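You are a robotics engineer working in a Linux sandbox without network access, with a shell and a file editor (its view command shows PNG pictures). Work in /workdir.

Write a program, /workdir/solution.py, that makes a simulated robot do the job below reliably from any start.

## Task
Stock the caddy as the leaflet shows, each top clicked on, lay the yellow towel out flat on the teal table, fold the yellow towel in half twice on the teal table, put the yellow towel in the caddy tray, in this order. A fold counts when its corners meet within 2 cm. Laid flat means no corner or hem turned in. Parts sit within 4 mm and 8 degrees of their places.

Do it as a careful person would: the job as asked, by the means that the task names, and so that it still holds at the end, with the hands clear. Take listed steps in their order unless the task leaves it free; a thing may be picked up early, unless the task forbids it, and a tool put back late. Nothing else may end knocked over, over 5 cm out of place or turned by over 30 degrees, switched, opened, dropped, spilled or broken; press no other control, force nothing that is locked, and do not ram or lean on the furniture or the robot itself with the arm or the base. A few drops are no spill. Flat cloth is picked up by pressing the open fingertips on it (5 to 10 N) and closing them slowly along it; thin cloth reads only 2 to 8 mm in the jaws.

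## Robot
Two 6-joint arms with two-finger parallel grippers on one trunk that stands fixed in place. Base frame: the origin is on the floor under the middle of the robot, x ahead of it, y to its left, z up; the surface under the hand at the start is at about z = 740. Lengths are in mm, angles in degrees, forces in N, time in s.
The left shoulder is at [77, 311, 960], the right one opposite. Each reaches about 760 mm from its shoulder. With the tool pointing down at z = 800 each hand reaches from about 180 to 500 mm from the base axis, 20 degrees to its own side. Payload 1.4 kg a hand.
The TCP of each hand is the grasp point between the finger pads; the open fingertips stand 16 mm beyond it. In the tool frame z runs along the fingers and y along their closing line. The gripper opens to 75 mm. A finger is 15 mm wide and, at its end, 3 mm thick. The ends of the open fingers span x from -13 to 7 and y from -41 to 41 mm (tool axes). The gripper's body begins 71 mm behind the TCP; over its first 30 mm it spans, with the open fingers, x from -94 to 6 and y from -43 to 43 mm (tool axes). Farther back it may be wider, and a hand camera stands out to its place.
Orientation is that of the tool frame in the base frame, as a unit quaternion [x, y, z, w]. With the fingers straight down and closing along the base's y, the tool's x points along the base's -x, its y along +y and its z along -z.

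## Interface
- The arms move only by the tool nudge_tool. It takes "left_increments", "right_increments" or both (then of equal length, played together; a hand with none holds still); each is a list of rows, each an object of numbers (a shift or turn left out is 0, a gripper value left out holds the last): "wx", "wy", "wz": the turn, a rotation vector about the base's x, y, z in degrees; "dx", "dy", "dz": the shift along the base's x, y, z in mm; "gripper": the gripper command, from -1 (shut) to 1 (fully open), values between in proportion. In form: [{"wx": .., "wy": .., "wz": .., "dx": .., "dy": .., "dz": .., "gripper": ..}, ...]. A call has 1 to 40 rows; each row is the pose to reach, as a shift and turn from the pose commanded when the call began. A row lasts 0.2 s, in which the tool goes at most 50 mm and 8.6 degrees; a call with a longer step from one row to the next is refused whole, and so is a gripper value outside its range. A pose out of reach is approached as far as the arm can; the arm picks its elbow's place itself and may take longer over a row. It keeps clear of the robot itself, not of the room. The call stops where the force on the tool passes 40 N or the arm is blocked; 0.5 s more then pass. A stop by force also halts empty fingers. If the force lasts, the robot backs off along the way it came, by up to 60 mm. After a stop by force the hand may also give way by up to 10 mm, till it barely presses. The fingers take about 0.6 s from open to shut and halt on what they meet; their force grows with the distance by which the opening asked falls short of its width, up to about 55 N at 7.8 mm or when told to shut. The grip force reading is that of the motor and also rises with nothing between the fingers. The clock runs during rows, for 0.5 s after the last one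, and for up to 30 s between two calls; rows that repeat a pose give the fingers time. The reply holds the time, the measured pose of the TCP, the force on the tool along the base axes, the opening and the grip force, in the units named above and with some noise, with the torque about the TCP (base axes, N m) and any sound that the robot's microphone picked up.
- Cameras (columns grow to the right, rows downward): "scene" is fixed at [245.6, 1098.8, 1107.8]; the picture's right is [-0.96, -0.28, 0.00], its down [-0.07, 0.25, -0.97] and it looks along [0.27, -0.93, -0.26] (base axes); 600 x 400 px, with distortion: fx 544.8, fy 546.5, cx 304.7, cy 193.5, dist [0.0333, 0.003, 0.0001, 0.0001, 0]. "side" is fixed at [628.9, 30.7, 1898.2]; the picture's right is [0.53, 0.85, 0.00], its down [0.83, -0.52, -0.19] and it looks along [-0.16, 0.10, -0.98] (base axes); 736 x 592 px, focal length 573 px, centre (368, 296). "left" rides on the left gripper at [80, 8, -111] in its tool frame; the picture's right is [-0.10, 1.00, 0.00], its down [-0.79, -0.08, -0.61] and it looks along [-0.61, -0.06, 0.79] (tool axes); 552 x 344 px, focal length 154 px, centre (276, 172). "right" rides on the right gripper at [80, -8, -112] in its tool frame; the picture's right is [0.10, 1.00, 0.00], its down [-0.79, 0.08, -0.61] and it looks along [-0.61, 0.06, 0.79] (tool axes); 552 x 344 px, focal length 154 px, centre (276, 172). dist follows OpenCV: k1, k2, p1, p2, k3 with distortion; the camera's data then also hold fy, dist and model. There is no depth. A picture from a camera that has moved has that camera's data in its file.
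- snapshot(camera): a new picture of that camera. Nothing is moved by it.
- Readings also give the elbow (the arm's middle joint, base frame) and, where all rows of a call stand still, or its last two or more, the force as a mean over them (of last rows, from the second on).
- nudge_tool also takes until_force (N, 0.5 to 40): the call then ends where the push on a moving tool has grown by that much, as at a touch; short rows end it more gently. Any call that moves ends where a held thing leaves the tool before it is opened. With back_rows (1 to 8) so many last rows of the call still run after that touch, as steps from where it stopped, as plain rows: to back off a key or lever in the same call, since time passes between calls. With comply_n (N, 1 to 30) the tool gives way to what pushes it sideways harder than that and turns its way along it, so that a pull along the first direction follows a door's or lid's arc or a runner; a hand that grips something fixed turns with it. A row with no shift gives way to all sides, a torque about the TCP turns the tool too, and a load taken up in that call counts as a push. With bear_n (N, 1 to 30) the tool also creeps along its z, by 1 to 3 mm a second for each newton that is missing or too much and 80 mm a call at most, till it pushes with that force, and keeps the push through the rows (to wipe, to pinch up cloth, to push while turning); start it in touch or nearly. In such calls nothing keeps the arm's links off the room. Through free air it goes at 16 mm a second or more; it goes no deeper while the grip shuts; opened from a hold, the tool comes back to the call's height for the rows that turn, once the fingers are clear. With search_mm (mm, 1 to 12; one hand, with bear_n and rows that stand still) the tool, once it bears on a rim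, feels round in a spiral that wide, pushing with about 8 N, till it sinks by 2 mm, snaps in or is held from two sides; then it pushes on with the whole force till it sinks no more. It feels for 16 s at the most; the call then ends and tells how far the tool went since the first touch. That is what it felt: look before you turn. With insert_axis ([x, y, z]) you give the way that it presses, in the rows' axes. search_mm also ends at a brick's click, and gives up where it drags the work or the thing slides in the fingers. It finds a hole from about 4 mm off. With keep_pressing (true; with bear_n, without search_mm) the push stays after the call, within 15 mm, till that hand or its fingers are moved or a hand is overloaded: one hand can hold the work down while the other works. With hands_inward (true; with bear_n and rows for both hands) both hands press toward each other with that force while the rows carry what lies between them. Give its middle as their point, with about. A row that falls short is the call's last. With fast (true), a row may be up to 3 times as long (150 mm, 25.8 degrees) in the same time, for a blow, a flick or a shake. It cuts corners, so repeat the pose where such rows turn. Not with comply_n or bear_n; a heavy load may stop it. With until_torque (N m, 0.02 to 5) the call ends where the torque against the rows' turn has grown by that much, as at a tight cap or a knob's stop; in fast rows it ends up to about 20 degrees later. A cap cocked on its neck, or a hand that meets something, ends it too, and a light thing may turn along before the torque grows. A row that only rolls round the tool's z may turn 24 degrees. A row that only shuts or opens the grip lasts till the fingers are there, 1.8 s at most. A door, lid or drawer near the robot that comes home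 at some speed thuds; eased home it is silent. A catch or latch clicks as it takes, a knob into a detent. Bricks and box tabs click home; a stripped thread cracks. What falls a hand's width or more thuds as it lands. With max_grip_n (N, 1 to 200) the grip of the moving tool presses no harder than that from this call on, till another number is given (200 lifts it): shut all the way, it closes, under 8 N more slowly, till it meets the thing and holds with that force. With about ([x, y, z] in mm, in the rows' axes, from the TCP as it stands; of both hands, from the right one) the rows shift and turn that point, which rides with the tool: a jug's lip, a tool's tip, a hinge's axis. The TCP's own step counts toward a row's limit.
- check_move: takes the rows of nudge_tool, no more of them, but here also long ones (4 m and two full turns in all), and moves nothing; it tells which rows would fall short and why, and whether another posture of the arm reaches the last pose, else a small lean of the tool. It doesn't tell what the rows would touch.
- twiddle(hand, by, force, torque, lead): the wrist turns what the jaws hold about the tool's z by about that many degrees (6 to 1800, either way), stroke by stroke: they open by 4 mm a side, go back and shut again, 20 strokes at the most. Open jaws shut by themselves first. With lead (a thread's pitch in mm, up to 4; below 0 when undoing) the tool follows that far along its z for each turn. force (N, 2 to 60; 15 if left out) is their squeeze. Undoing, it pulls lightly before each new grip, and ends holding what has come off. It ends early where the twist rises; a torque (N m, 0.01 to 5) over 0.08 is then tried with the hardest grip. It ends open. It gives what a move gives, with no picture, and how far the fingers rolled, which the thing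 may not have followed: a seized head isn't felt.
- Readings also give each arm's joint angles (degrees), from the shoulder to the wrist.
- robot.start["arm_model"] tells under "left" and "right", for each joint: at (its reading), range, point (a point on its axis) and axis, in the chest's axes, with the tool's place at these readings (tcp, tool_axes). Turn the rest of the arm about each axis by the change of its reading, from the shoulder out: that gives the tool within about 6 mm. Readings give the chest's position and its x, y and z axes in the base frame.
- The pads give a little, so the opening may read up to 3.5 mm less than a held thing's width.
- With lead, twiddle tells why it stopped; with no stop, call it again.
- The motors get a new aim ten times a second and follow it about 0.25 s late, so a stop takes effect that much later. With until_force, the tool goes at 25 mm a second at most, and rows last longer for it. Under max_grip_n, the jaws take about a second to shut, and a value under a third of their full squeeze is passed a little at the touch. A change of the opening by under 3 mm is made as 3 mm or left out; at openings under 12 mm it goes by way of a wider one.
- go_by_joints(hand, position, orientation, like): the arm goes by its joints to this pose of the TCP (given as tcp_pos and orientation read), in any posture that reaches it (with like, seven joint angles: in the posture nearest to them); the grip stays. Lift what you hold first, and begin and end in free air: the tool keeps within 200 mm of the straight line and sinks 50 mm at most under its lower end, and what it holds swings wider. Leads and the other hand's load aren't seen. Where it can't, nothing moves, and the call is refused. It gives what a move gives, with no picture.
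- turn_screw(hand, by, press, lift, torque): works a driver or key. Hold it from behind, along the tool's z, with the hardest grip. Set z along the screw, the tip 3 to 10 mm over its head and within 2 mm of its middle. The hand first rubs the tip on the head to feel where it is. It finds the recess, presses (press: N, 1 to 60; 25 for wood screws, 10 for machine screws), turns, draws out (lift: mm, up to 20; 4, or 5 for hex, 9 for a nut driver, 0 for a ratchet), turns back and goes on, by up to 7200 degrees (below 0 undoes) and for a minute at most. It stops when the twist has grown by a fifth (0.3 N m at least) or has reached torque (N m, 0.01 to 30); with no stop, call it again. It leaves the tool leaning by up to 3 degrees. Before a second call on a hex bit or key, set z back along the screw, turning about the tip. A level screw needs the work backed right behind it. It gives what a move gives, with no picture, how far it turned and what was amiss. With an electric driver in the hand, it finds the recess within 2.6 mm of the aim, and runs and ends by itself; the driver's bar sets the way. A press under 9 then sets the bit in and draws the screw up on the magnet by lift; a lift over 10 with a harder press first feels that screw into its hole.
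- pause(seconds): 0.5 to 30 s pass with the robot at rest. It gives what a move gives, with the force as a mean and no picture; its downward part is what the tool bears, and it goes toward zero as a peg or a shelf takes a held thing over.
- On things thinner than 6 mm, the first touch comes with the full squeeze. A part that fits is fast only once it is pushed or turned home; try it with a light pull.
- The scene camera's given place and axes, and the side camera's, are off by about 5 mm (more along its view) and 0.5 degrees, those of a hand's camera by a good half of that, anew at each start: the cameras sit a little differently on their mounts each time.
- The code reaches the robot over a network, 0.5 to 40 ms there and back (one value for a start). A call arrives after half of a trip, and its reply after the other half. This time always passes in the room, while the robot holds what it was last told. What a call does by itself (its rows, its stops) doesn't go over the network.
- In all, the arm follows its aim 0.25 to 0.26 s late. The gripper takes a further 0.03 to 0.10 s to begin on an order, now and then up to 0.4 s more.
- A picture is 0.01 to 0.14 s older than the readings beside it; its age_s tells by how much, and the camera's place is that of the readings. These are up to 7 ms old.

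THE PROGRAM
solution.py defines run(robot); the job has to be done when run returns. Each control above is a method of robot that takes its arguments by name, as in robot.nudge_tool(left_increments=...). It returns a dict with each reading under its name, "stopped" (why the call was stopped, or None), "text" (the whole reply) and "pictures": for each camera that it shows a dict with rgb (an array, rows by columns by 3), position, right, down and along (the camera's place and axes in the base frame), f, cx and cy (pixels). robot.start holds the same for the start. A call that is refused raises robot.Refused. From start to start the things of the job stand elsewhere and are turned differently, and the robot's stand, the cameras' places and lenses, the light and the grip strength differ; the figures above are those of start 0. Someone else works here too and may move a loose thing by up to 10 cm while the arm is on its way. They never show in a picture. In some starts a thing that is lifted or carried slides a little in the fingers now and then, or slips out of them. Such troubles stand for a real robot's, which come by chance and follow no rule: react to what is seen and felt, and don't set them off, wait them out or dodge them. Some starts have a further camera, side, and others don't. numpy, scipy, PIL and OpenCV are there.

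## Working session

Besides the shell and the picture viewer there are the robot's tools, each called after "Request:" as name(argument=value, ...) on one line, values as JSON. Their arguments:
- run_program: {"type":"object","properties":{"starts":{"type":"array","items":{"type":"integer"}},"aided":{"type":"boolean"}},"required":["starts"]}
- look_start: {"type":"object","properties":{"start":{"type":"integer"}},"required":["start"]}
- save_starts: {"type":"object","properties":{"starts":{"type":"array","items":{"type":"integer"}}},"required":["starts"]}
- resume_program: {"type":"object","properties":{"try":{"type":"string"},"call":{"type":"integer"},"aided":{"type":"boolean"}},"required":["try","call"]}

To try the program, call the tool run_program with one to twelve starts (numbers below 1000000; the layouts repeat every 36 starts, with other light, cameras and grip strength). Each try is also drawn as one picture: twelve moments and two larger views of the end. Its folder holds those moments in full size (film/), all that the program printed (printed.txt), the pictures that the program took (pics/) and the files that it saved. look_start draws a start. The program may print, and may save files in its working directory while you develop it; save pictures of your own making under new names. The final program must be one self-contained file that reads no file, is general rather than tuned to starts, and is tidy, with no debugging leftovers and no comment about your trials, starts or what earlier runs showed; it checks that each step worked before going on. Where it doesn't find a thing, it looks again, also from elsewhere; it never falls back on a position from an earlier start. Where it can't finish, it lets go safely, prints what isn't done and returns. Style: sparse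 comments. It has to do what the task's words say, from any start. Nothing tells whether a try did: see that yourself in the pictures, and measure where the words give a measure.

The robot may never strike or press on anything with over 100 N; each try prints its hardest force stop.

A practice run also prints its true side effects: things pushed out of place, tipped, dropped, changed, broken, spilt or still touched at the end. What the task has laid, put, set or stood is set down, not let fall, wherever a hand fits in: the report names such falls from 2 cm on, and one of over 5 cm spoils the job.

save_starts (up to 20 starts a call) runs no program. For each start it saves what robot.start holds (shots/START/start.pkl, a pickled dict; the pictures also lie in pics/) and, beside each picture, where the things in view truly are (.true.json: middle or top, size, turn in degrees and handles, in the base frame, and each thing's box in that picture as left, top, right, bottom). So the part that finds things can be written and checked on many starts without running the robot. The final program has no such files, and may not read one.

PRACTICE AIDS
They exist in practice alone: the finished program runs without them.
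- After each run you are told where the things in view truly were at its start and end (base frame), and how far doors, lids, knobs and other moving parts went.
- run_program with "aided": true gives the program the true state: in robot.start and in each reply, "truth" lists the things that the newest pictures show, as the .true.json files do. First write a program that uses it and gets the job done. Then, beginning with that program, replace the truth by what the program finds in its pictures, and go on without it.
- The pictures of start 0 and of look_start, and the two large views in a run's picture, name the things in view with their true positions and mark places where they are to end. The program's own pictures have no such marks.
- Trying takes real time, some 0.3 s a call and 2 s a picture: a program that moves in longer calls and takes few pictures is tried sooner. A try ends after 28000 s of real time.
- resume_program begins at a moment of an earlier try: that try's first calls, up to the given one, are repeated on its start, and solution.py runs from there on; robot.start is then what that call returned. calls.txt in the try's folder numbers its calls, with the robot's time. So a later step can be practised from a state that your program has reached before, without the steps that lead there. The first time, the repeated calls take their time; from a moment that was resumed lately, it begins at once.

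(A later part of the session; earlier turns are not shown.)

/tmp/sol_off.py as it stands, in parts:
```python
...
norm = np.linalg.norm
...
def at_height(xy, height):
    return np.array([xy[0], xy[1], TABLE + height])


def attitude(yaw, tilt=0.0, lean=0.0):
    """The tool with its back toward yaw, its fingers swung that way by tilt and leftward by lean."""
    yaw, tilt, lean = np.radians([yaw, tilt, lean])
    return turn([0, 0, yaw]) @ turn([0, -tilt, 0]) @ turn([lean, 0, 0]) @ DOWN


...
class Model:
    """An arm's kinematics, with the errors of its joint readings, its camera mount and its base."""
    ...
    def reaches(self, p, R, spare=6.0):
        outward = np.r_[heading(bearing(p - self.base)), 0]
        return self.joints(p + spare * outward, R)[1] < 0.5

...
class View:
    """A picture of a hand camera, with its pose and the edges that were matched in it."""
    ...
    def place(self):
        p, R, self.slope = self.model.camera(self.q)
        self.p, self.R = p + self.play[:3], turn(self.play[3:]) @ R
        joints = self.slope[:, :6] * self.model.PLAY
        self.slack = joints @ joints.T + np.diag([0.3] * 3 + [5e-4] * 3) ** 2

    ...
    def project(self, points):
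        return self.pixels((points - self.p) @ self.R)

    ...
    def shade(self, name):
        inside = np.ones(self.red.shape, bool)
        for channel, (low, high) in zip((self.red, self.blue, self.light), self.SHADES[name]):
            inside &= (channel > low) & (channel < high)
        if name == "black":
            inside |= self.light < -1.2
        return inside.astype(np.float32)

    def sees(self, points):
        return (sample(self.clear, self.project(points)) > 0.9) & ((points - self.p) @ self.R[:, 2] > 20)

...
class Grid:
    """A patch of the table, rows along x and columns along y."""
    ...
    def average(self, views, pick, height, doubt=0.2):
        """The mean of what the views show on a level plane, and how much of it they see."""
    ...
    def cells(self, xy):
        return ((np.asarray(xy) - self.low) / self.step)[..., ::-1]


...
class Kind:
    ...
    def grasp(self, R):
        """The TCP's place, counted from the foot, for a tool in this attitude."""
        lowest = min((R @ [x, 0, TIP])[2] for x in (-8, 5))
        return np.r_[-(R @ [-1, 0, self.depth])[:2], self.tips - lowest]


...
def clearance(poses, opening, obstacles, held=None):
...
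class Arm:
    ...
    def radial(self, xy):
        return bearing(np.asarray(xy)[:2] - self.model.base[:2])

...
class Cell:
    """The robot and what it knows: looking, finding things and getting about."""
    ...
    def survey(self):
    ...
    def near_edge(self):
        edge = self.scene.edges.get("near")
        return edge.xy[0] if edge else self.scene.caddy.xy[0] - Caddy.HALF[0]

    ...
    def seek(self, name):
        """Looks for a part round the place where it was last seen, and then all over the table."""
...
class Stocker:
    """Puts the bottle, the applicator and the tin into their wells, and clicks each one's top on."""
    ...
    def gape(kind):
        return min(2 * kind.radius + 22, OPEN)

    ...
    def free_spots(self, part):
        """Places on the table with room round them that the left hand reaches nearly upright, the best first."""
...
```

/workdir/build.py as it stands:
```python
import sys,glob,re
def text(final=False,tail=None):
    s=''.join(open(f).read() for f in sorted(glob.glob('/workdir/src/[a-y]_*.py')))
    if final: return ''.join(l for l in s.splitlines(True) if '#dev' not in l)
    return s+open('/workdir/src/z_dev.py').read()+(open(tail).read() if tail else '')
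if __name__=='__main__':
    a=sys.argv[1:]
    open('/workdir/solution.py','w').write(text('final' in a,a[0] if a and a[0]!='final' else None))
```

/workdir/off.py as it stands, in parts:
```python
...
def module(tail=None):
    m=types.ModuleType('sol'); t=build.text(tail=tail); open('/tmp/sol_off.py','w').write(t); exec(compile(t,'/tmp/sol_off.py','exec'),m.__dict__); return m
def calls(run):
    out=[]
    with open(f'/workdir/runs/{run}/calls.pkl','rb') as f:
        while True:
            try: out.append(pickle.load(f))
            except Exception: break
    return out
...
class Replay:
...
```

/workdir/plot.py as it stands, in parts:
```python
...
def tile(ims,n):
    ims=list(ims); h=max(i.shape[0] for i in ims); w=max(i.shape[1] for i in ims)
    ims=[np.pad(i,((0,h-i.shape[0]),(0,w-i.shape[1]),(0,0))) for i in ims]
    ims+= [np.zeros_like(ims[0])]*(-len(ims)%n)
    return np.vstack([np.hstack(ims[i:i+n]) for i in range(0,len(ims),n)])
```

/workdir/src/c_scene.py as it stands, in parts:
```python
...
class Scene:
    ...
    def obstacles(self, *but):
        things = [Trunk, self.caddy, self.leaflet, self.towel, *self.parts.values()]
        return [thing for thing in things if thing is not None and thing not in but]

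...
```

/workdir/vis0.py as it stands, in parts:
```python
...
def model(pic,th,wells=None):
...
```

```bash
cd /workdir; for s in 107 109; do echo == $s; cut -c1-170 runs/009_start$s/notes.txt | head -30; done; echo == 102; awk '/direct tin/{p=1} p' runs/009_start102/notes.txt | cut -c1-150 | grep -v -E "look|caddy sup"; grep -E "SLID|LOST|stopped|route" runs/009_*/notes.txt | cut -c1-170
```

```text
== 107
[21 27s 69r] survey caddy [417.7 354.    0. ] off [-2.3 -1.   0. ] leaflet [685. 375.   0.] {'tin': array([366.4, 136. ]), 'cap': array([542.9,  89.6]), 'applicator': arr
[32 53s 106r] direct bottle []
== 109
[21 27s 57r] survey caddy [319.5 307.4   0. ] off [-0.5  2.4  0. ] leaflet [500. 455.  -0.] {'tin': array([454.3, -45.4]), 'cap': array([296.2,  29.9]), 'bottle': array([
[21 27s 58r] direct bottle []
== 102
[123 141s 259r] direct tin [np.float64(29.1), np.float64(53.3), np.float64(66.1), np.float64(76.4)]
[129 148s 271r] shut tin 50.80 [-0.2  0.4 -0.1]
[130 148s 272r] held 0.82 [-1.6 -0.8 36.5] true-est [0.2 0.8 0. ] tilt 0
[133 151s 281r] aim [ -2.    1.5 -31.9] true-est [-0.2 -0.4  0.1] tilt 1
[135 152s 285r] aim [  2.7   0.2 -22.6] true-est [0.6 0.2 0.4] tilt 1
[137 153s 288r] aim [  0.    1.7 -21.8] true-est [ 0.9 -0.2  0.2] tilt 0
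[139 154s 291r] aim [ -0.8   0.3 -18.8] true-est [ 0.  -0.6  0.2] tilt 0
[140 157s 296r] peck (0, 0) [ 2.2 -0.7 11.9] depth 13.70 [-2.8 -0.5 15.4]
[142 159s 301r] aim [  0.2  -2.1 -29.4] true-est [ 0.  -1.  -0.4] tilt 0
[144 160s 305r] aim [ -0.6   0.3 -24.9] true-est [ 0.2 -0.6  0.1] tilt 0
[146 161s 307r] aim [ -0.2   2.  -21.6] true-est [ 0.7 -0.9 -0.6] tilt 1
[148 162s 310r] aim [ -0.9  -0.3 -19.6] true-est [ 1.  -0.2  0.4] tilt 0
[149 165s 314r] peck (0, 0) [ 0.2  1.2 -1.1] depth 13.70 [ 2.4 -2.1 -2.2]
[152 170s 321r] placed tin 0.91 [0.7 0.8] true-est [-0.8  0.3  0. ] tilt 0
[152 170s 321r] direct lid [np.float64(24.4), np.float64(18.0)]
[158 178s 334r] shut lid 57.70 [ 0.   0.5 -0.9]
[159 178s 336r] held 0.95 [ 2.8 -0.1 18.5] true-est [-1.5  1.1  0.5] tilt 0
[162 182s 349r] aim [  0.9  -0.5 -33.4] true-est [-0.6  1.1 -0.6] tilt 0
[164 184s 353r] aim [ -1.4   0.1 -18.1] true-est [-0.9  1.8  0.7] tilt 0
[166 185s 357r] aim [ -0.7   1.  -16.8] true-est [-0.2  1.7 -0. ] tilt 1
[168 186s 360r] aim [ -0.2   0.7 -15.5] true-est [-0.7  1.4  0.3] tilt 0
[169 188s 364r] peck (0, 0) [ 0.5 -0.5  1.3] depth 10.00 [-0.5  0.   1.6]
[170 189s 368r] push 6 [-0.7  0.2 -0.7] [-0.4  0.7  4.4] 
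[171 191s 371r] push 10 [-1.   0.2 -1.4] [-0.4  1.3 11.1] 
[172 192s 374r] push 14 [-1.   0.4 -1.3] [ 0.9 -0.6  9.9] 
[173 192s 375r] push 18 [-1.   0.4 -1.3] [ 0.9 -0.1  9.8] 
[174 193s 377r] push 22 [-1.   0.4 -1.3] [ 0.5  0.9 10.5] 
[175 194s 379r] push 26 [-1.   0.4 -1.3] [1.  0.2 9.6] 
[176 194s 380r] push 30 [-0.9  0.4 -1.2] [0.1 0.8 9. ] 
[180 200s 394r] placed lid 0.09 [0.7 0.3] true-est [5.8 1.4 5.8] tilt 16
runs/009_start108/notes.txt:[59 73s 132r] SLID cap 0.95 [ 0.3  0.1 -0.2 -0.2]
runs/009_start110/notes.txt:[156 198s 380r] stopped: stopped in row 6 (right hand): the held thing left the tool; the commanded pose is now the measured one
runs/009_start110/notes.txt:[156 198s 380r] LOST tin 0.00
runs/009_start3/notes.txt:[86 108s 220r] route room 11.26 6
```

```bash
cd /workdir; for s in 0 3 101 102 103 104 105 106 108 110; do echo -n "$s: "; grep -E "shut|peck|placed|push" runs/009_start$s/notes.txt | awk '{ if($4=="shut") printf " |%s",substr($5,1,3); else if($4=="peck") printf " p"; else if($4=="push") f=$5; else {printf "(%s) %s",f,$6; f=""} }'; echo; done; grep -h "caddy support" runs/009_*/notes.txt | awk '{printf "%.2f ",$6/$7}' | tr ' ' '\n' | sort -n | head -12 | tr '\n' ' '
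```

```text
0:  |bot p() 0.80 |cap p(10) 1.00 |app |app p() 0.96 |gri p p p p p p |gri p p p p p p |gri p(18) 0.85 |tin p() 1.00 |lid |lid p(14) 0.70
3:  |bot p() 0.82 |cap p(10) 1.00 |app p() 0.93 |gri |gri p p p p(18) 0.83 |tin p() 0.81 |lid p(14) 0.70
101:  |bot p() 0.73 |cap p(14) 0.88 |app p() 1.00 |gri p p(18) 0.85 |tin p() 0.84 |lid p(10) 0.88
102:  |bot p() 0.83 |cap p(10) 1.00 |app p() 0.93 |gri p p(18) 0.93 |tin p p() 0.91 |lid p(30) 0.09
103:  |bot p() 0.75 |cap p(14) 1.00 |app p() 1.00 |gri p(18) 0.91 |tin p() 0.76 |lid p(14) 0.77
104:  |bot p() 0.78 |cap p(14) 1.00 |app p p() 1.00 |gri p(18) 0.84 |tin p p() 0.70 |lid |lid p(14) 0.68
105:  |bot |bot p() 0.81 |cap p(10) 1.00 |app p() 0.96 |gri |gri p p p p p p |gri p p(18) 0.83 |tin p() 0.81 |lid |lid p(14) 0.80
106:  |bot p() 0.70 |cap p(14) 1.00 |app p() 0.97 |gri p p(14) 0.93 |tin p() 0.94 |lid p(14) 0.86
108:  |bot p() 0.77 |cap p(10) 1.00 |app |app p() 1.00 |gri p(18) 0.85 |tin p() 0.97 |lid |lid p p(18) 0.86
110:  |bot p() 0.69 |cap p(10) 1.00 |app p() 0.96 |gri |gri p p(18) 0.94 |tin |tin |tin p() 0.88 |lid p(14) 0.94
0.52 0.52 0.54 0.56 0.57 0.58 0.58 0.59 0.61 0.61 0.61 0.74 
```

```bash
cd /workdir; python3 - <<'E'
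from off import *
c=calls('009_start102')
for i in list(range(138,150))+list(range(168,181)):
    n,a,r=c[i]
    if n!='nudge_tool': continue
    t={x['name']:x for x in r['truth']}
    print(i,r['left_tcp_pos'],r['left_orientation'],r['left_contact_force'],r.get('heard',''),[(t[k]['centre'],t[k].get('tilt')) for k in ('wax tin','wax tin lid') if k in t],[l[55:160] for l in r['text'].splitlines() if 'out of reach' in l])
E
for s in 0 105; do echo == $s; awk '/shut grip/{p=1} /placed grip/{p=0} p' runs/009_start$s/notes.txt | grep -B1 -E "peck|held" | grep -v "^--" | cut -c1-120; done
```

```text
138 [244.1, 189.9, 805.9] [0.603, 0.797, -0.009, 0.014] [-0.3, -0.1, 0.4]  [([249.0, 191.0, 790.0], 0), ([495.0, -51.0, 746.0], 0)] []
140 [245.4, 189.3, 798.9] [0.603, 0.798, -0.007, 0.01] [-2.8, -0.5, 15.4]  [([250.0, 191.0, 784.0], 0), ([495.0, -51.0, 746.0], 0)] []
141 [243.6, 191.8, 816.6] [0.602, 0.798, -0.007, 0.007] [2.1, -1.4, -1.5]  [([248.0, 193.0, 800.0], 0), ([495.0, -51.0, 746.0], 0)] []
143 [243.7, 189.4, 812.0] [0.603, 0.798, -0.005, 0.011] [0.3, -0.4, -1.2]  [([249.0, 191.0, 796.0], 0), ([495.0, -51.0, 746.0], 0)] []
145 [243.5, 188.0, 808.6] [0.602, 0.799, -0.011, 0.013] [-1.4, 0.3, 0.9]  [([249.0, 189.0, 792.0], 1), ([495.0, -51.0, 746.0], 0)] []
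147 [243.9, 189.7, 806.6] [0.602, 0.798, -0.006, 0.012] [-0.1, -0.8, 0.7]  [([250.0, 192.0, 791.0], 0), ([495.0, -51.0, 746.0], 0)] []
149 [243.1, 190.6, 785.9] [0.602, 0.798, -0.007, 0.012] [2.4, -2.1, -2.2]  [([249.0, 192.0, 770.0], 0), ([495.0, -51.0, 746.0], 0)] []
169 [244.0, 195.8, 800.2] [0.583, 0.77, -0.159, 0.205] [-0.5, 0.0, 1.6]  [([248.0, 193.0, 768.0], 0), ([248.0, 193.0, 786.0], 0)] []
170 [243.4, 195.9, 799.3] [0.584, 0.77, -0.159, 0.202] [-0.4, 0.7, 4.4]  [([248.0, 193.0, 768.0], 0), ([248.0, 193.0, 786.0], 0)] []
171 [243.0, 195.8, 798.5] [0.584, 0.771, -0.158, 0.197] [-0.4, 1.3, 11.1]  [([248.0, 193.0, 768.0], 0), ([248.0, 193.0, 785.0], 0)] []
172 [243.1, 196.0, 798.6] [0.584, 0.772, -0.158, 0.198] [0.9, -0.6, 9.9]  [([248.0, 193.0, 768.0], 0), ([248.0, 193.0, 785.0], 0)] ["n: row 2 (row 2: the arm would meet the robot's body; short by 6.0 mm and 1.0 degrees)"]
173 [243.1, 196.0, 798.6] [0.584, 0.772, -0.158, 0.198] [0.9, -0.1, 9.8]  [([248.0, 193.0, 768.0], 0), ([248.0, 193.0, 785.0], 0)] ["n: row 1 (row 1: the arm would meet the robot's body; short by 4.0 mm and 1.0 degrees)"]
174 [243.1, 196.0, 798.6] [0.584, 0.772, -0.158, 0.198] [0.5, 0.9, 10.5]  [([248.0, 193.0, 768.0], 0), ([248.0, 193.0, 785.0], 0)] ["n: row 1 (row 1: the arm would meet the robot's body; short by 4.0 mm and 1.0 degrees)"]
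175 [243.1, 196.0, 798.6] [0.584, 0.772, -0.158, 0.198] [1.0, 0.2, 9.6]  [([248.0, 193.0, 768.0], 0), ([248.0, 193.0, 785.0], 0)] ["n: row 1 (row 1: the arm would meet the robot's body; short by 4.0 mm and 1.0 degrees)"]
176 [243.2, 196.0, 798.6] [0.584, 0.772, -0.158, 0.198] [0.1, 0.8, 9.0]  [([248.0, 193.0, 768.0], 0), ([248.0, 193.0, 785.0], 0)] ["n: row 1 (row 1: the arm would meet the robot's body; short by 4.0 mm and 1.0 degrees)"]
177 [246.4, 192.1, 799.0] [0.569, 0.777, -0.172, 0.206] [-10.9, 9.2, 11.0] snap [([249.0, 191.0, 768.0], 1), ([249.0, 191.0, 785.0], 1)] []
178 [286.3, 168.2, 834.6] [0.583, 0.74, -0.165, 0.292] [0.4, -0.2, -4.3]  [([251.0, 193.0, 774.0], 16), ([255.0, 194.0, 790.0], 16)] []
179 [329.8, 141.3, 865.5] [0.578, 0.702, -0.167, 0.382] [-0.7, 1.1, -0.1]  [([251.0, 193.0, 774.0], 16), ([255.0, 194.0, 790.0], 16)] []
== 0
[104 130s 248r] shut grip 28.10 [ 0.9 -0.3 -0.3]
[105 130s 249r] held 0.83 [ 6.7 -0.3 24.5] true-est [-0.3  0.3  0. ] tilt 0
[112 136s 261r] aim [  0.1  -0.5 -16. ] true-est [-0.8  0.5 -0. ] tilt 0
[113 138s 266r] peck (0, 0) [ 1.4 -0.1  7.7] depth 10.00 [-0.1  0.3  5.5]
[119 142s 276r] aim [ -0.4  -0.1 -18.2] true-est [-1.3 -0.1 -0.2] tilt 0
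[120 145s 280r] peck (0, 0) [ 0.7 -0.6  6.8] depth 10.00 [-3.   1.   5.2]
[126 149s 293r] aim [ -0.    0.5 -17.6] true-est [-1.7  0.5  0.4] tilt 0
[127 151s 298r] peck [1.8 0. ] [0.4 0.5 7.6] depth 10.00 [-1.   0.2  5.9]
[135 157s 313r] aim [  0.4   0.6 -15.5] true-est [-0.8  0.7  0.5] tilt 1
[136 159s 317r] peck [-1.8  0. ] [ 0.9 -0.7  9. ] depth 10.00 [-3.   0.3  6.6]
[142 163s 329r] aim [  0.5   0.3 -17.6] true-est [-0.5  0.8  0.4] tilt 1
[143 166s 334r] peck [0.  1.8] [ 2.1 -1.4  6.8] depth 10.00 [-2.9  0.2  4.5]
[151 171s 349r] aim [  0.1   0.5 -15. ] true-est [-1.2  0.2  0. ] tilt 1
[152 174s 353r] peck [-0.  -1.8] [ 2.1 -1.2  9.2] depth 10.00 [-1.6 -0.6  6.7]
[163 189s 379r] shut grip 28.10 [ 0.1 -0.7 -0.4]
[164 189s 380r] held 0.91 [ 7.  -0.4 24.4] true-est [-0.   0.7  0. ] tilt 0
[173 196s 397r] aim [  0.4   0.2 -14.7] true-est [-0.8 -0.3  0.3] tilt 0
[174 198s 402r] peck (0, 0) [ 1.2 -1.   7.2] depth 10.00 [-2.2  0.5  5.5]
[184 205s 421r] aim [ -0.1   0.3 -14.1] true-est [-1.3 -0.1 -0.1] tilt 0
[185 207s 425r] peck (0, 0) [ 1.7 -0.5  7.3] depth 10.00 [ 0.5 -0.8  5.3]
[195 214s 442r] aim [ -1.3  -0.7 -14. ] true-est [-1.3 -0.2 -0. ] tilt 0
[196 216s 446r] peck [1.8 0. ] [1.1 0.4 7.5] depth 10.00 [-1.3  0.6  5.4]
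[202 220s 458r] aim [  0.6  -0.5 -18.2] true-est [-0.7  0.1 -0.2] tilt 0
[203 222s 462r] peck [-1.8  0. ] [ 3.7 -0.4  7.7] depth 10.00 [-2.9  0.9  1.8]
[211 228s 475r] aim [  0.3  -0.5 -13. ] true-est [-0.8  0.3  0. ] tilt 1
[212 230s 478r] peck [0.  1.8] [ 2.3 -0.7  6.8] depth 10.00 [-1.2  1.5  4.8]
[218 234s 488r] aim [  0.8  -0.1 -16. ] true-est [-1.5  0.5  0. ] tilt 1
[219 236s 492r] peck [-0.  -1.8] [1.8 0.2 7.7] depth 10.00 [-2.3  1.4  5.7]
[231 253s 517r] shut grip 28.10 [ 0.2 -0.4 -0.7]
[232 253s 518r] held 0.94 [ 5.6 -0.5 24.1] true-est [1.1 0.6 0. ] tilt 0
[239 259s 532r] aim [ -0.3   0.2 -16.4] true-est [-0.4 -0.3  0.6] tilt 0
[240 261s 535r] peck (0, 0) [1.5 0.7 1. ] depth 10.00 [1.  0.5 1.3]
== 105
[106 146s 249r] shut grip 27.80 [-0.4  0.4 -1.3]
[107 146s 250r] held 0.88 [ 3.9  0.1 24.4] true-est [-0.2  1.2  0. ] tilt 0
[119 169s 286r] shut grip 28.10 [-1.3  1.1 -1. ]
[120 169s 288r] held 0.94 [ 3.8 -0.2 24.5] true-est [-0.5  0.2  0. ] tilt 0
[127 175s 301r] aim [ -0.1  -0.7 -17.9] true-est [-0.3  0.3  0.1] tilt 0
[128 177s 306r] peck (0, 0) [ 0.8 -0.8  7.9] depth 10.00 [-0.1 -0.1  5.5]
[134 181s 318r] aim [ -0.2  -0.5 -19.8] true-est [-0.4  0.4  0.2] tilt 0
[135 184s 323r] peck (0, 0) [ 1.1 -0.7  7.5] depth 10.00 [ 0.5 -0.5  4.8]
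[141 188s 335r] aim [ -0.8  -0.2 -17. ] true-est [-1.   0.1  0. ] tilt 0
[142 191s 340r] peck [1.8 0. ] [ 1.4 -1.3  9.9] depth 10.00 [-0.8 -0.1  4. ]
[148 195s 352r] aim [  0.2   0.5 -18.9] true-est [-0.4 -0.   0.1] tilt 0
[149 197s 357r] peck [-1.8  0. ] [ 2.  -1.2  7.6] depth 10.00 [-0.4  1.2  4.2]
[155 202s 370r] aim [  0.5   0.5 -17.2] true-est [-1.   0.  -0.2] tilt 0
[156 204s 374r] peck [0.  1.8] [1.6 0.3 9.9] depth 10.00 [-0.5 -0.7  6.9]
[166 211s 392r] aim [  1.5   0.1 -13.9] true-est [0.1 0.2 0.1] tilt 0
[167 213s 396r] peck [-0.  -1.8] [ 1.  -0.1  7.5] depth 10.00 [-1.9  0.6  4.5]
[178 229s 422r] shut grip 28.10 [-0.5  0.2 -0.1]
[179 229s 423r] held 0.94 [ 6.2 -0.  24.7] true-est [-0.2  0.7  0. ] tilt 0
[190 237s 441r] aim [  1.1  -0.4 -13.3] true-est [-0.4  0.   0.7] tilt 0
[191 239s 444r] peck (0, 0) [ 2.2 -0.6  7.7] depth 10.00 [ 0.8 -0.5  4.4]
[201 246s 459r] aim [  0.5  -0.3 -13.1] true-est [-1.1  0.1 -0.1] tilt 0
[202 248s 462r] peck (0, 0) [ 0.8 -0.7  1.4] depth 10.00 [-0.9  0.7  0.6]
```

```bash
cd /workdir; cat > t28.py <<'E'
from off import *
import re,glob
P={'grip':('applicator grip','wax applicator'),'cap':('polish cap','polish bottle'),'lid':('wax tin lid','wax tin')}
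for d in sorted(glob.glob(f'runs/{sys.argv[1]}_*')):
    c=calls(d[5:]); name=None; out=[]
    for l in open(d+'/notes.txt'):
        w=l.split()
        if len(w)<4: continue
        if w[3]=='shut': name=w[4]
        if w[3]=='peck' and name==sys.argv[2]:
            i=int(w[0][1:]); o=[]
            for k in (i-1,i):
                t={x['name']:x for x in c[k][2]['truth']}; a,b=[np.array(t[n]['centre']) for n in P[name]]; o.append(np.int32(a-b))
            out.append('%d,%d>%d,%d%s'%(*o[0][:2],*o[1][:2],'*' if o[1][2]<{'grip':28,'cap':50,'lid':20}[name] else ''))
    print(d[5:],' '.join(out))
E
python3 t28.py 009 grip; python3 t28.py 009 cap; python3 t28.py 009 lid
```

```text
009_start0 0,1>0,0 0,0>0,0 1,0>1,0 -3,0>-2,-1 -1,2>0,1 -1,-3>0,-4 -2,-1>0,-1 -2,-1>0,-1 1,0>1,0 -4,0>0,-2 -2,2>1,0 -2,-2>0,-2 -1,-1>1,0*
009_start101 -2,1>1,0 -1,1>0,0*
009_start102 -2,0>1,-1 0,0>-1,0*
009_start103 0,1>0,0*
009_start104 -3,1>0,0*
009_start105 1,1>1,0 0,1>1,0 2,0>4,-1 -2,0>0,0 -1,2>0,3 -2,-1>0,-1 -2,1>1,0 -2,1>0,0*
009_start106 0,0>1,1 -3,1>1,0*
009_start107 
009_start108 -2,0>1,1*
009_start109 
009_start110 -1,-2>0,-1 0,-1>0,0*
009_start3 1,2>0,0 -2,1>1,1 0,2>2,2 -3,2>0,0*
009_start0 0,0>0,0*
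009_start101 0,0>1,-1*
009_start102 0,0>1,0*
009_start103 0,2>0,1*
009_start104 0,1>-1,0*
009_start105 -1,0>0,0*
009_start106 -2,1>-1,-1*
009_start107 
009_start108 -1,0>0,0*
009_start109 
009_start110 0,-1>1,-1*
009_start3 0,1>0,1*
009_start0 0,0>-1,0*
009_start101 -1,1>0,0*
009_start102 0,0>0,0*
009_start103 -2,1>0,0*
009_start104 -2,-1>-1,0*
009_start105 0,1>0,0*
009_start106 1,1>0,0*
009_start107 
009_start108 0,-1>3,-2 1,0>1,0
009_start109 
009_start110 1,-2>0,-1*
009_start3 0,-1>1,0*
```

```bash
cd /workdir; cat > t29.py <<'E'
from off import *
m=module()
run=sys.argv[1]
rob=Replay(run,m); cell=m.Cell(rob); cell.survey()
st=m.Stocker(cell)
part=cell.scene.parts.get('bottle') or cell.seek('bottle')
print({k:p.xy for k,p in cell.scene.parts.items()},cell.scene.leaflet.pose,cell.scene.towel.corners.min(0),cell.scene.towel.corners.max(0))
k=part.kind; arm=cell.left
for tilt in (0,20,32,43,53,58):
    row=[]
    for t in range(-90,91,15):
        R=m.attitude(arm.radial(part.origin)+t,tilt); p=part.origin+k.grasp(R)
        g=[(m.clearance([(p,R)],st.gape(k),[o]),getattr(o,'name',type(o).__name__)) for o in cell.scene.obstacles(part)]
        g=min(g); row.append('%4.0f%s%s'%(g[0],g[1][:3],'+' if arm.model.reaches(p,R,8) and arm.model.reaches(p+45*m.UP,R,0) else '-'))
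    print(tilt,' '.join(row))
print(st.free_spots(part))
E
python3 t29.py 009_start109 | cut -c1-400 & python3 t29.py 009_start107 | cut -c1-400; wait
```

```text
[21 27s 6r] survey caddy [319.5 307.4   0. ] off [-0.5  2.4  0. ] leaflet [500. 455.  -0.] {'tin': array([454.3, -45.4]), 'cap': array([296.2,  29.9]), 'bottle': array([841.1, 232.1]), 'applicator': array([250.8,  85.3]), 'lid': array([369.4,  -2.3]), 'grip': array([491.5, 133.1])}
{'tin': array([454.3, -45.4]), 'cap': array([296.2,  29.9]), 'bottle': array([841.1, 232.1]), 'applicator': array([250.8,  85.3]), 'lid': array([369.4,  -2.3]), 'grip': array([491.5, 133.1])} [500. 455.  -0.] [ 240. -420.] [ 445. -175.]
0   93Cad-   93Cad-   93Cad-   93Cad-   93Cad-   93Cad-   93Cad-   93Cad-   93Cad-   93Cad-   93Cad-   93Cad-   93Cad-
20   90Cad-   90Cad-   90Cad-   88Lea-   70Lea-   60Lea-   59Lea-   59Lea-   65Lea-   80Lea-   90Cad-   90Cad-   90Cad-
32   85Cad-   85Cad-   85Cad-   70Lea-   48Lea-   36Lea-   34Lea-   34Lea-   48Lea-   75Lea-   85Cad-   85Cad-   85Cad-
43   57Cad-   57Cad-   57Cad-   54Lea-   31Lea-   18Lea-   15Lea-   16Lea-   48Lea-   57Cad-   57Cad-   57Cad-   57Cad-
53   30Cad-   30Cad-   30Cad-   30Cad-   19Lea-    5Lea-    3Lea-   14Lea-   30Cad-   30Cad-   30Cad-   30Cad-   30Cad-
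58   17Cad-   17Cad-   17Cad-   17Cad-   14Lea-    1Lea-   -1Lea-   14Lea-   17Cad-   17Cad-   17Cad-   17Cad-   17Cad-
[array([417.4,  85. ]), array([267.4, -65. ]), array([372.4, 100. ]), array([222.4,  -5. ]), array([ 237.4, -110. ]), array([222.4, -50. ]), array([462.4,  55. ]), array([477.4, 190. ])]
[21 27s 5r] survey caddy [417.7 354.    0. ] off [-2.3 -1.   0. ] leaflet [685. 375.   0.] {'tin': array([366.4, 136. ]), 'cap': array([542.9,  89.6]), 'applicator': array([550.8,   4.3]), 'lid': array([402.3, -17.8]), 'grip': array([480.3,  50.6])}
{'tin': array([366.2, 136. ]), 'cap': array([542.8,  89.5]), 'applicator': array([550.7,   4.3]), 'lid': array([402.1, -17.9]), 'grip': array([480.3,  50.5]), 'bottle': array([ 835.9, -347.9])} [685. 375.   0.] [ 420. -350.] [615. -75.]
0   93Cad-   93Cad-   93Cad-   93Cad-   93Cad-   93Cad-   93Cad-   93Cad-   93Cad-   93Cad-   93Cad-   93Cad-   93Cad-
20   90Cad-   90Cad-   90Cad-   90Cad-   90Cad-   90Cad-   90Cad-   90Cad-   90Cad-   90Cad-   90Cad-   90Cad-   90Cad-
32   85Cad-   85Cad-   85Cad-   85Cad-   85Cad-   85Cad-   85Cad-   85Cad-   85Cad-   85Cad-   85Cad-   85Cad-   85Cad-
43   57Cad-   57Cad-   57Cad-   57Cad-   57Cad-   57Cad-   57Cad-   57Cad-   57Cad-   57Cad-   57Cad-   57Cad-   57Cad-
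53   30Cad-   30Cad-   30Cad-   30Cad-   30Cad-   30Cad-   30Cad-   30Cad-   30Cad-   30Cad-   30Cad-   30Cad-   30Cad-
58   17Cad-   17Cad-   17Cad-   17Cad-   17Cad-   17Cad-   17Cad-   17Cad-   17Cad-   17Cad-   17Cad-   17Cad-   17Cad-
[array([303.5,  40. ]), array([303.5, -65. ]), array([303.5,  -5. ]), array([453.5, 130. ]), array([ 303.5, -110. ]), array([348.5,  55. ]), array([408.5,  70. ]), array([303.5,  85. ])]
```

```bash
cd /workdir; cat > surveys.py <<'E'
"""Caches calibrated survey views of runs: python3 surveys.py run..."""
from off import *
import io,contextlib
def make(run):
    m=module(); rob=Replay(run,m); cell=m.Cell(rob); V=[]
    oi=m.View.__init__
    def vi(self,model,q,opening,picture): oi(self,model,q,opening,picture); self.png=cv2.imencode('.png',picture['rgb'])[1]; V.append(self)
    m.View.__init__=vi
    with contextlib.redirect_stdout(io.StringIO()): cell.survey()
    start=dict(rob.start); start['pictures']={k:dict(p,rgb=None) for k,p in start['pictures'].items()}
    truth={}
    for n,a,r in rob.c[:22]:
        for t in r.get('truth',[]): truth[t['name']]=t
    s=cell.scene
    pickle.dump(dict(start=start,truth=truth,errors={a.side:(a.model.errors,a.model.fingers) for a in cell.arms},caddy=s.caddy.pose,leaflet=s.leaflet and s.leaflet.pose,near=cell.near_edge(),
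        views=[('left' if v.model is cell.left.model else 'right',v.q,v.opening,v.play,v.png,v.focal,v.centre) for v in V]),open(f'/workdir/cache/{run}.pkl','wb'))
def load(m,run):
    d=pickle.load(open(f'/workdir/cache/{run}.pkl','rb')); M={}
    for side,(e,f) in d['errors'].items(): M[side]=m.Model(d['start'],side); M[side].errors,M[side].fingers=e,f
    V=[]
    for side,q,o,play,png,f,c in d['views']:
        v=m.View(M[side],q,o,dict(f=f,cx=c[0],cy=c[1],rgb=cv2.imdecode(png,1))); v.play=play; v.place(); V.append(v)
    return d,V
if __name__=='__main__':
    for r in sys.argv[1:]: make(r)
E
mkdir -p cache; (python3 surveys.py 009_start{0,3,101,102,103,104} 008_start{4,18} & python3 surveys.py 009_start{105,106,107,108,109,110} 008_start{22,27}; wait); cat > t30.py <<'E'
from surveys import *
from plot import tile
m=module(); ims=[]
for run,xy in (('009_start109',(398,87)),('009_start107',(615,224))):
    d,V=load(m,run); g=m.Grid((200,-450),(900,450),3)
    for h in (80,):
        rgb,_=g.average(V,lambda v:v.rgb,h,0.05); w,_=g.average(V,lambda v:v.shade('white'),h,0.05)
        for im in (rgb[...,::-1],np.dstack([w*255]*3)):
            im=np.ascontiguousarray(np.clip(im,0,255).astype(np.uint8)); cv2.circle(im,tuple(np.int32(g.cells(xy))),12,(0,0,255)); ims.append(im[::-1,::-1])
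    for v in sorted(V,key=lambda v:m.norm(v.p[:2]-xy))[:12]:
        c=v.project(m.at_height(xy,50))
        if v.sees(m.at_height(xy,50)[None])[0] and len(ims)%8:
            c=np.int32(c); im=np.pad(v.rgb.astype(np.uint8)[...,::-1],((50,50),(50,50),(0,0)))[c[1]+12:c[1]+88,c[0]:c[0]+100]; ims.append(cv2.resize(im,None,fx=3,fy=3))
    while len(ims)%8: ims.append(ims[0]*0)
cv2.imwrite('v/a.png',tile(ims,4))
E
python3 t30.py
```

```text
(no output)
```

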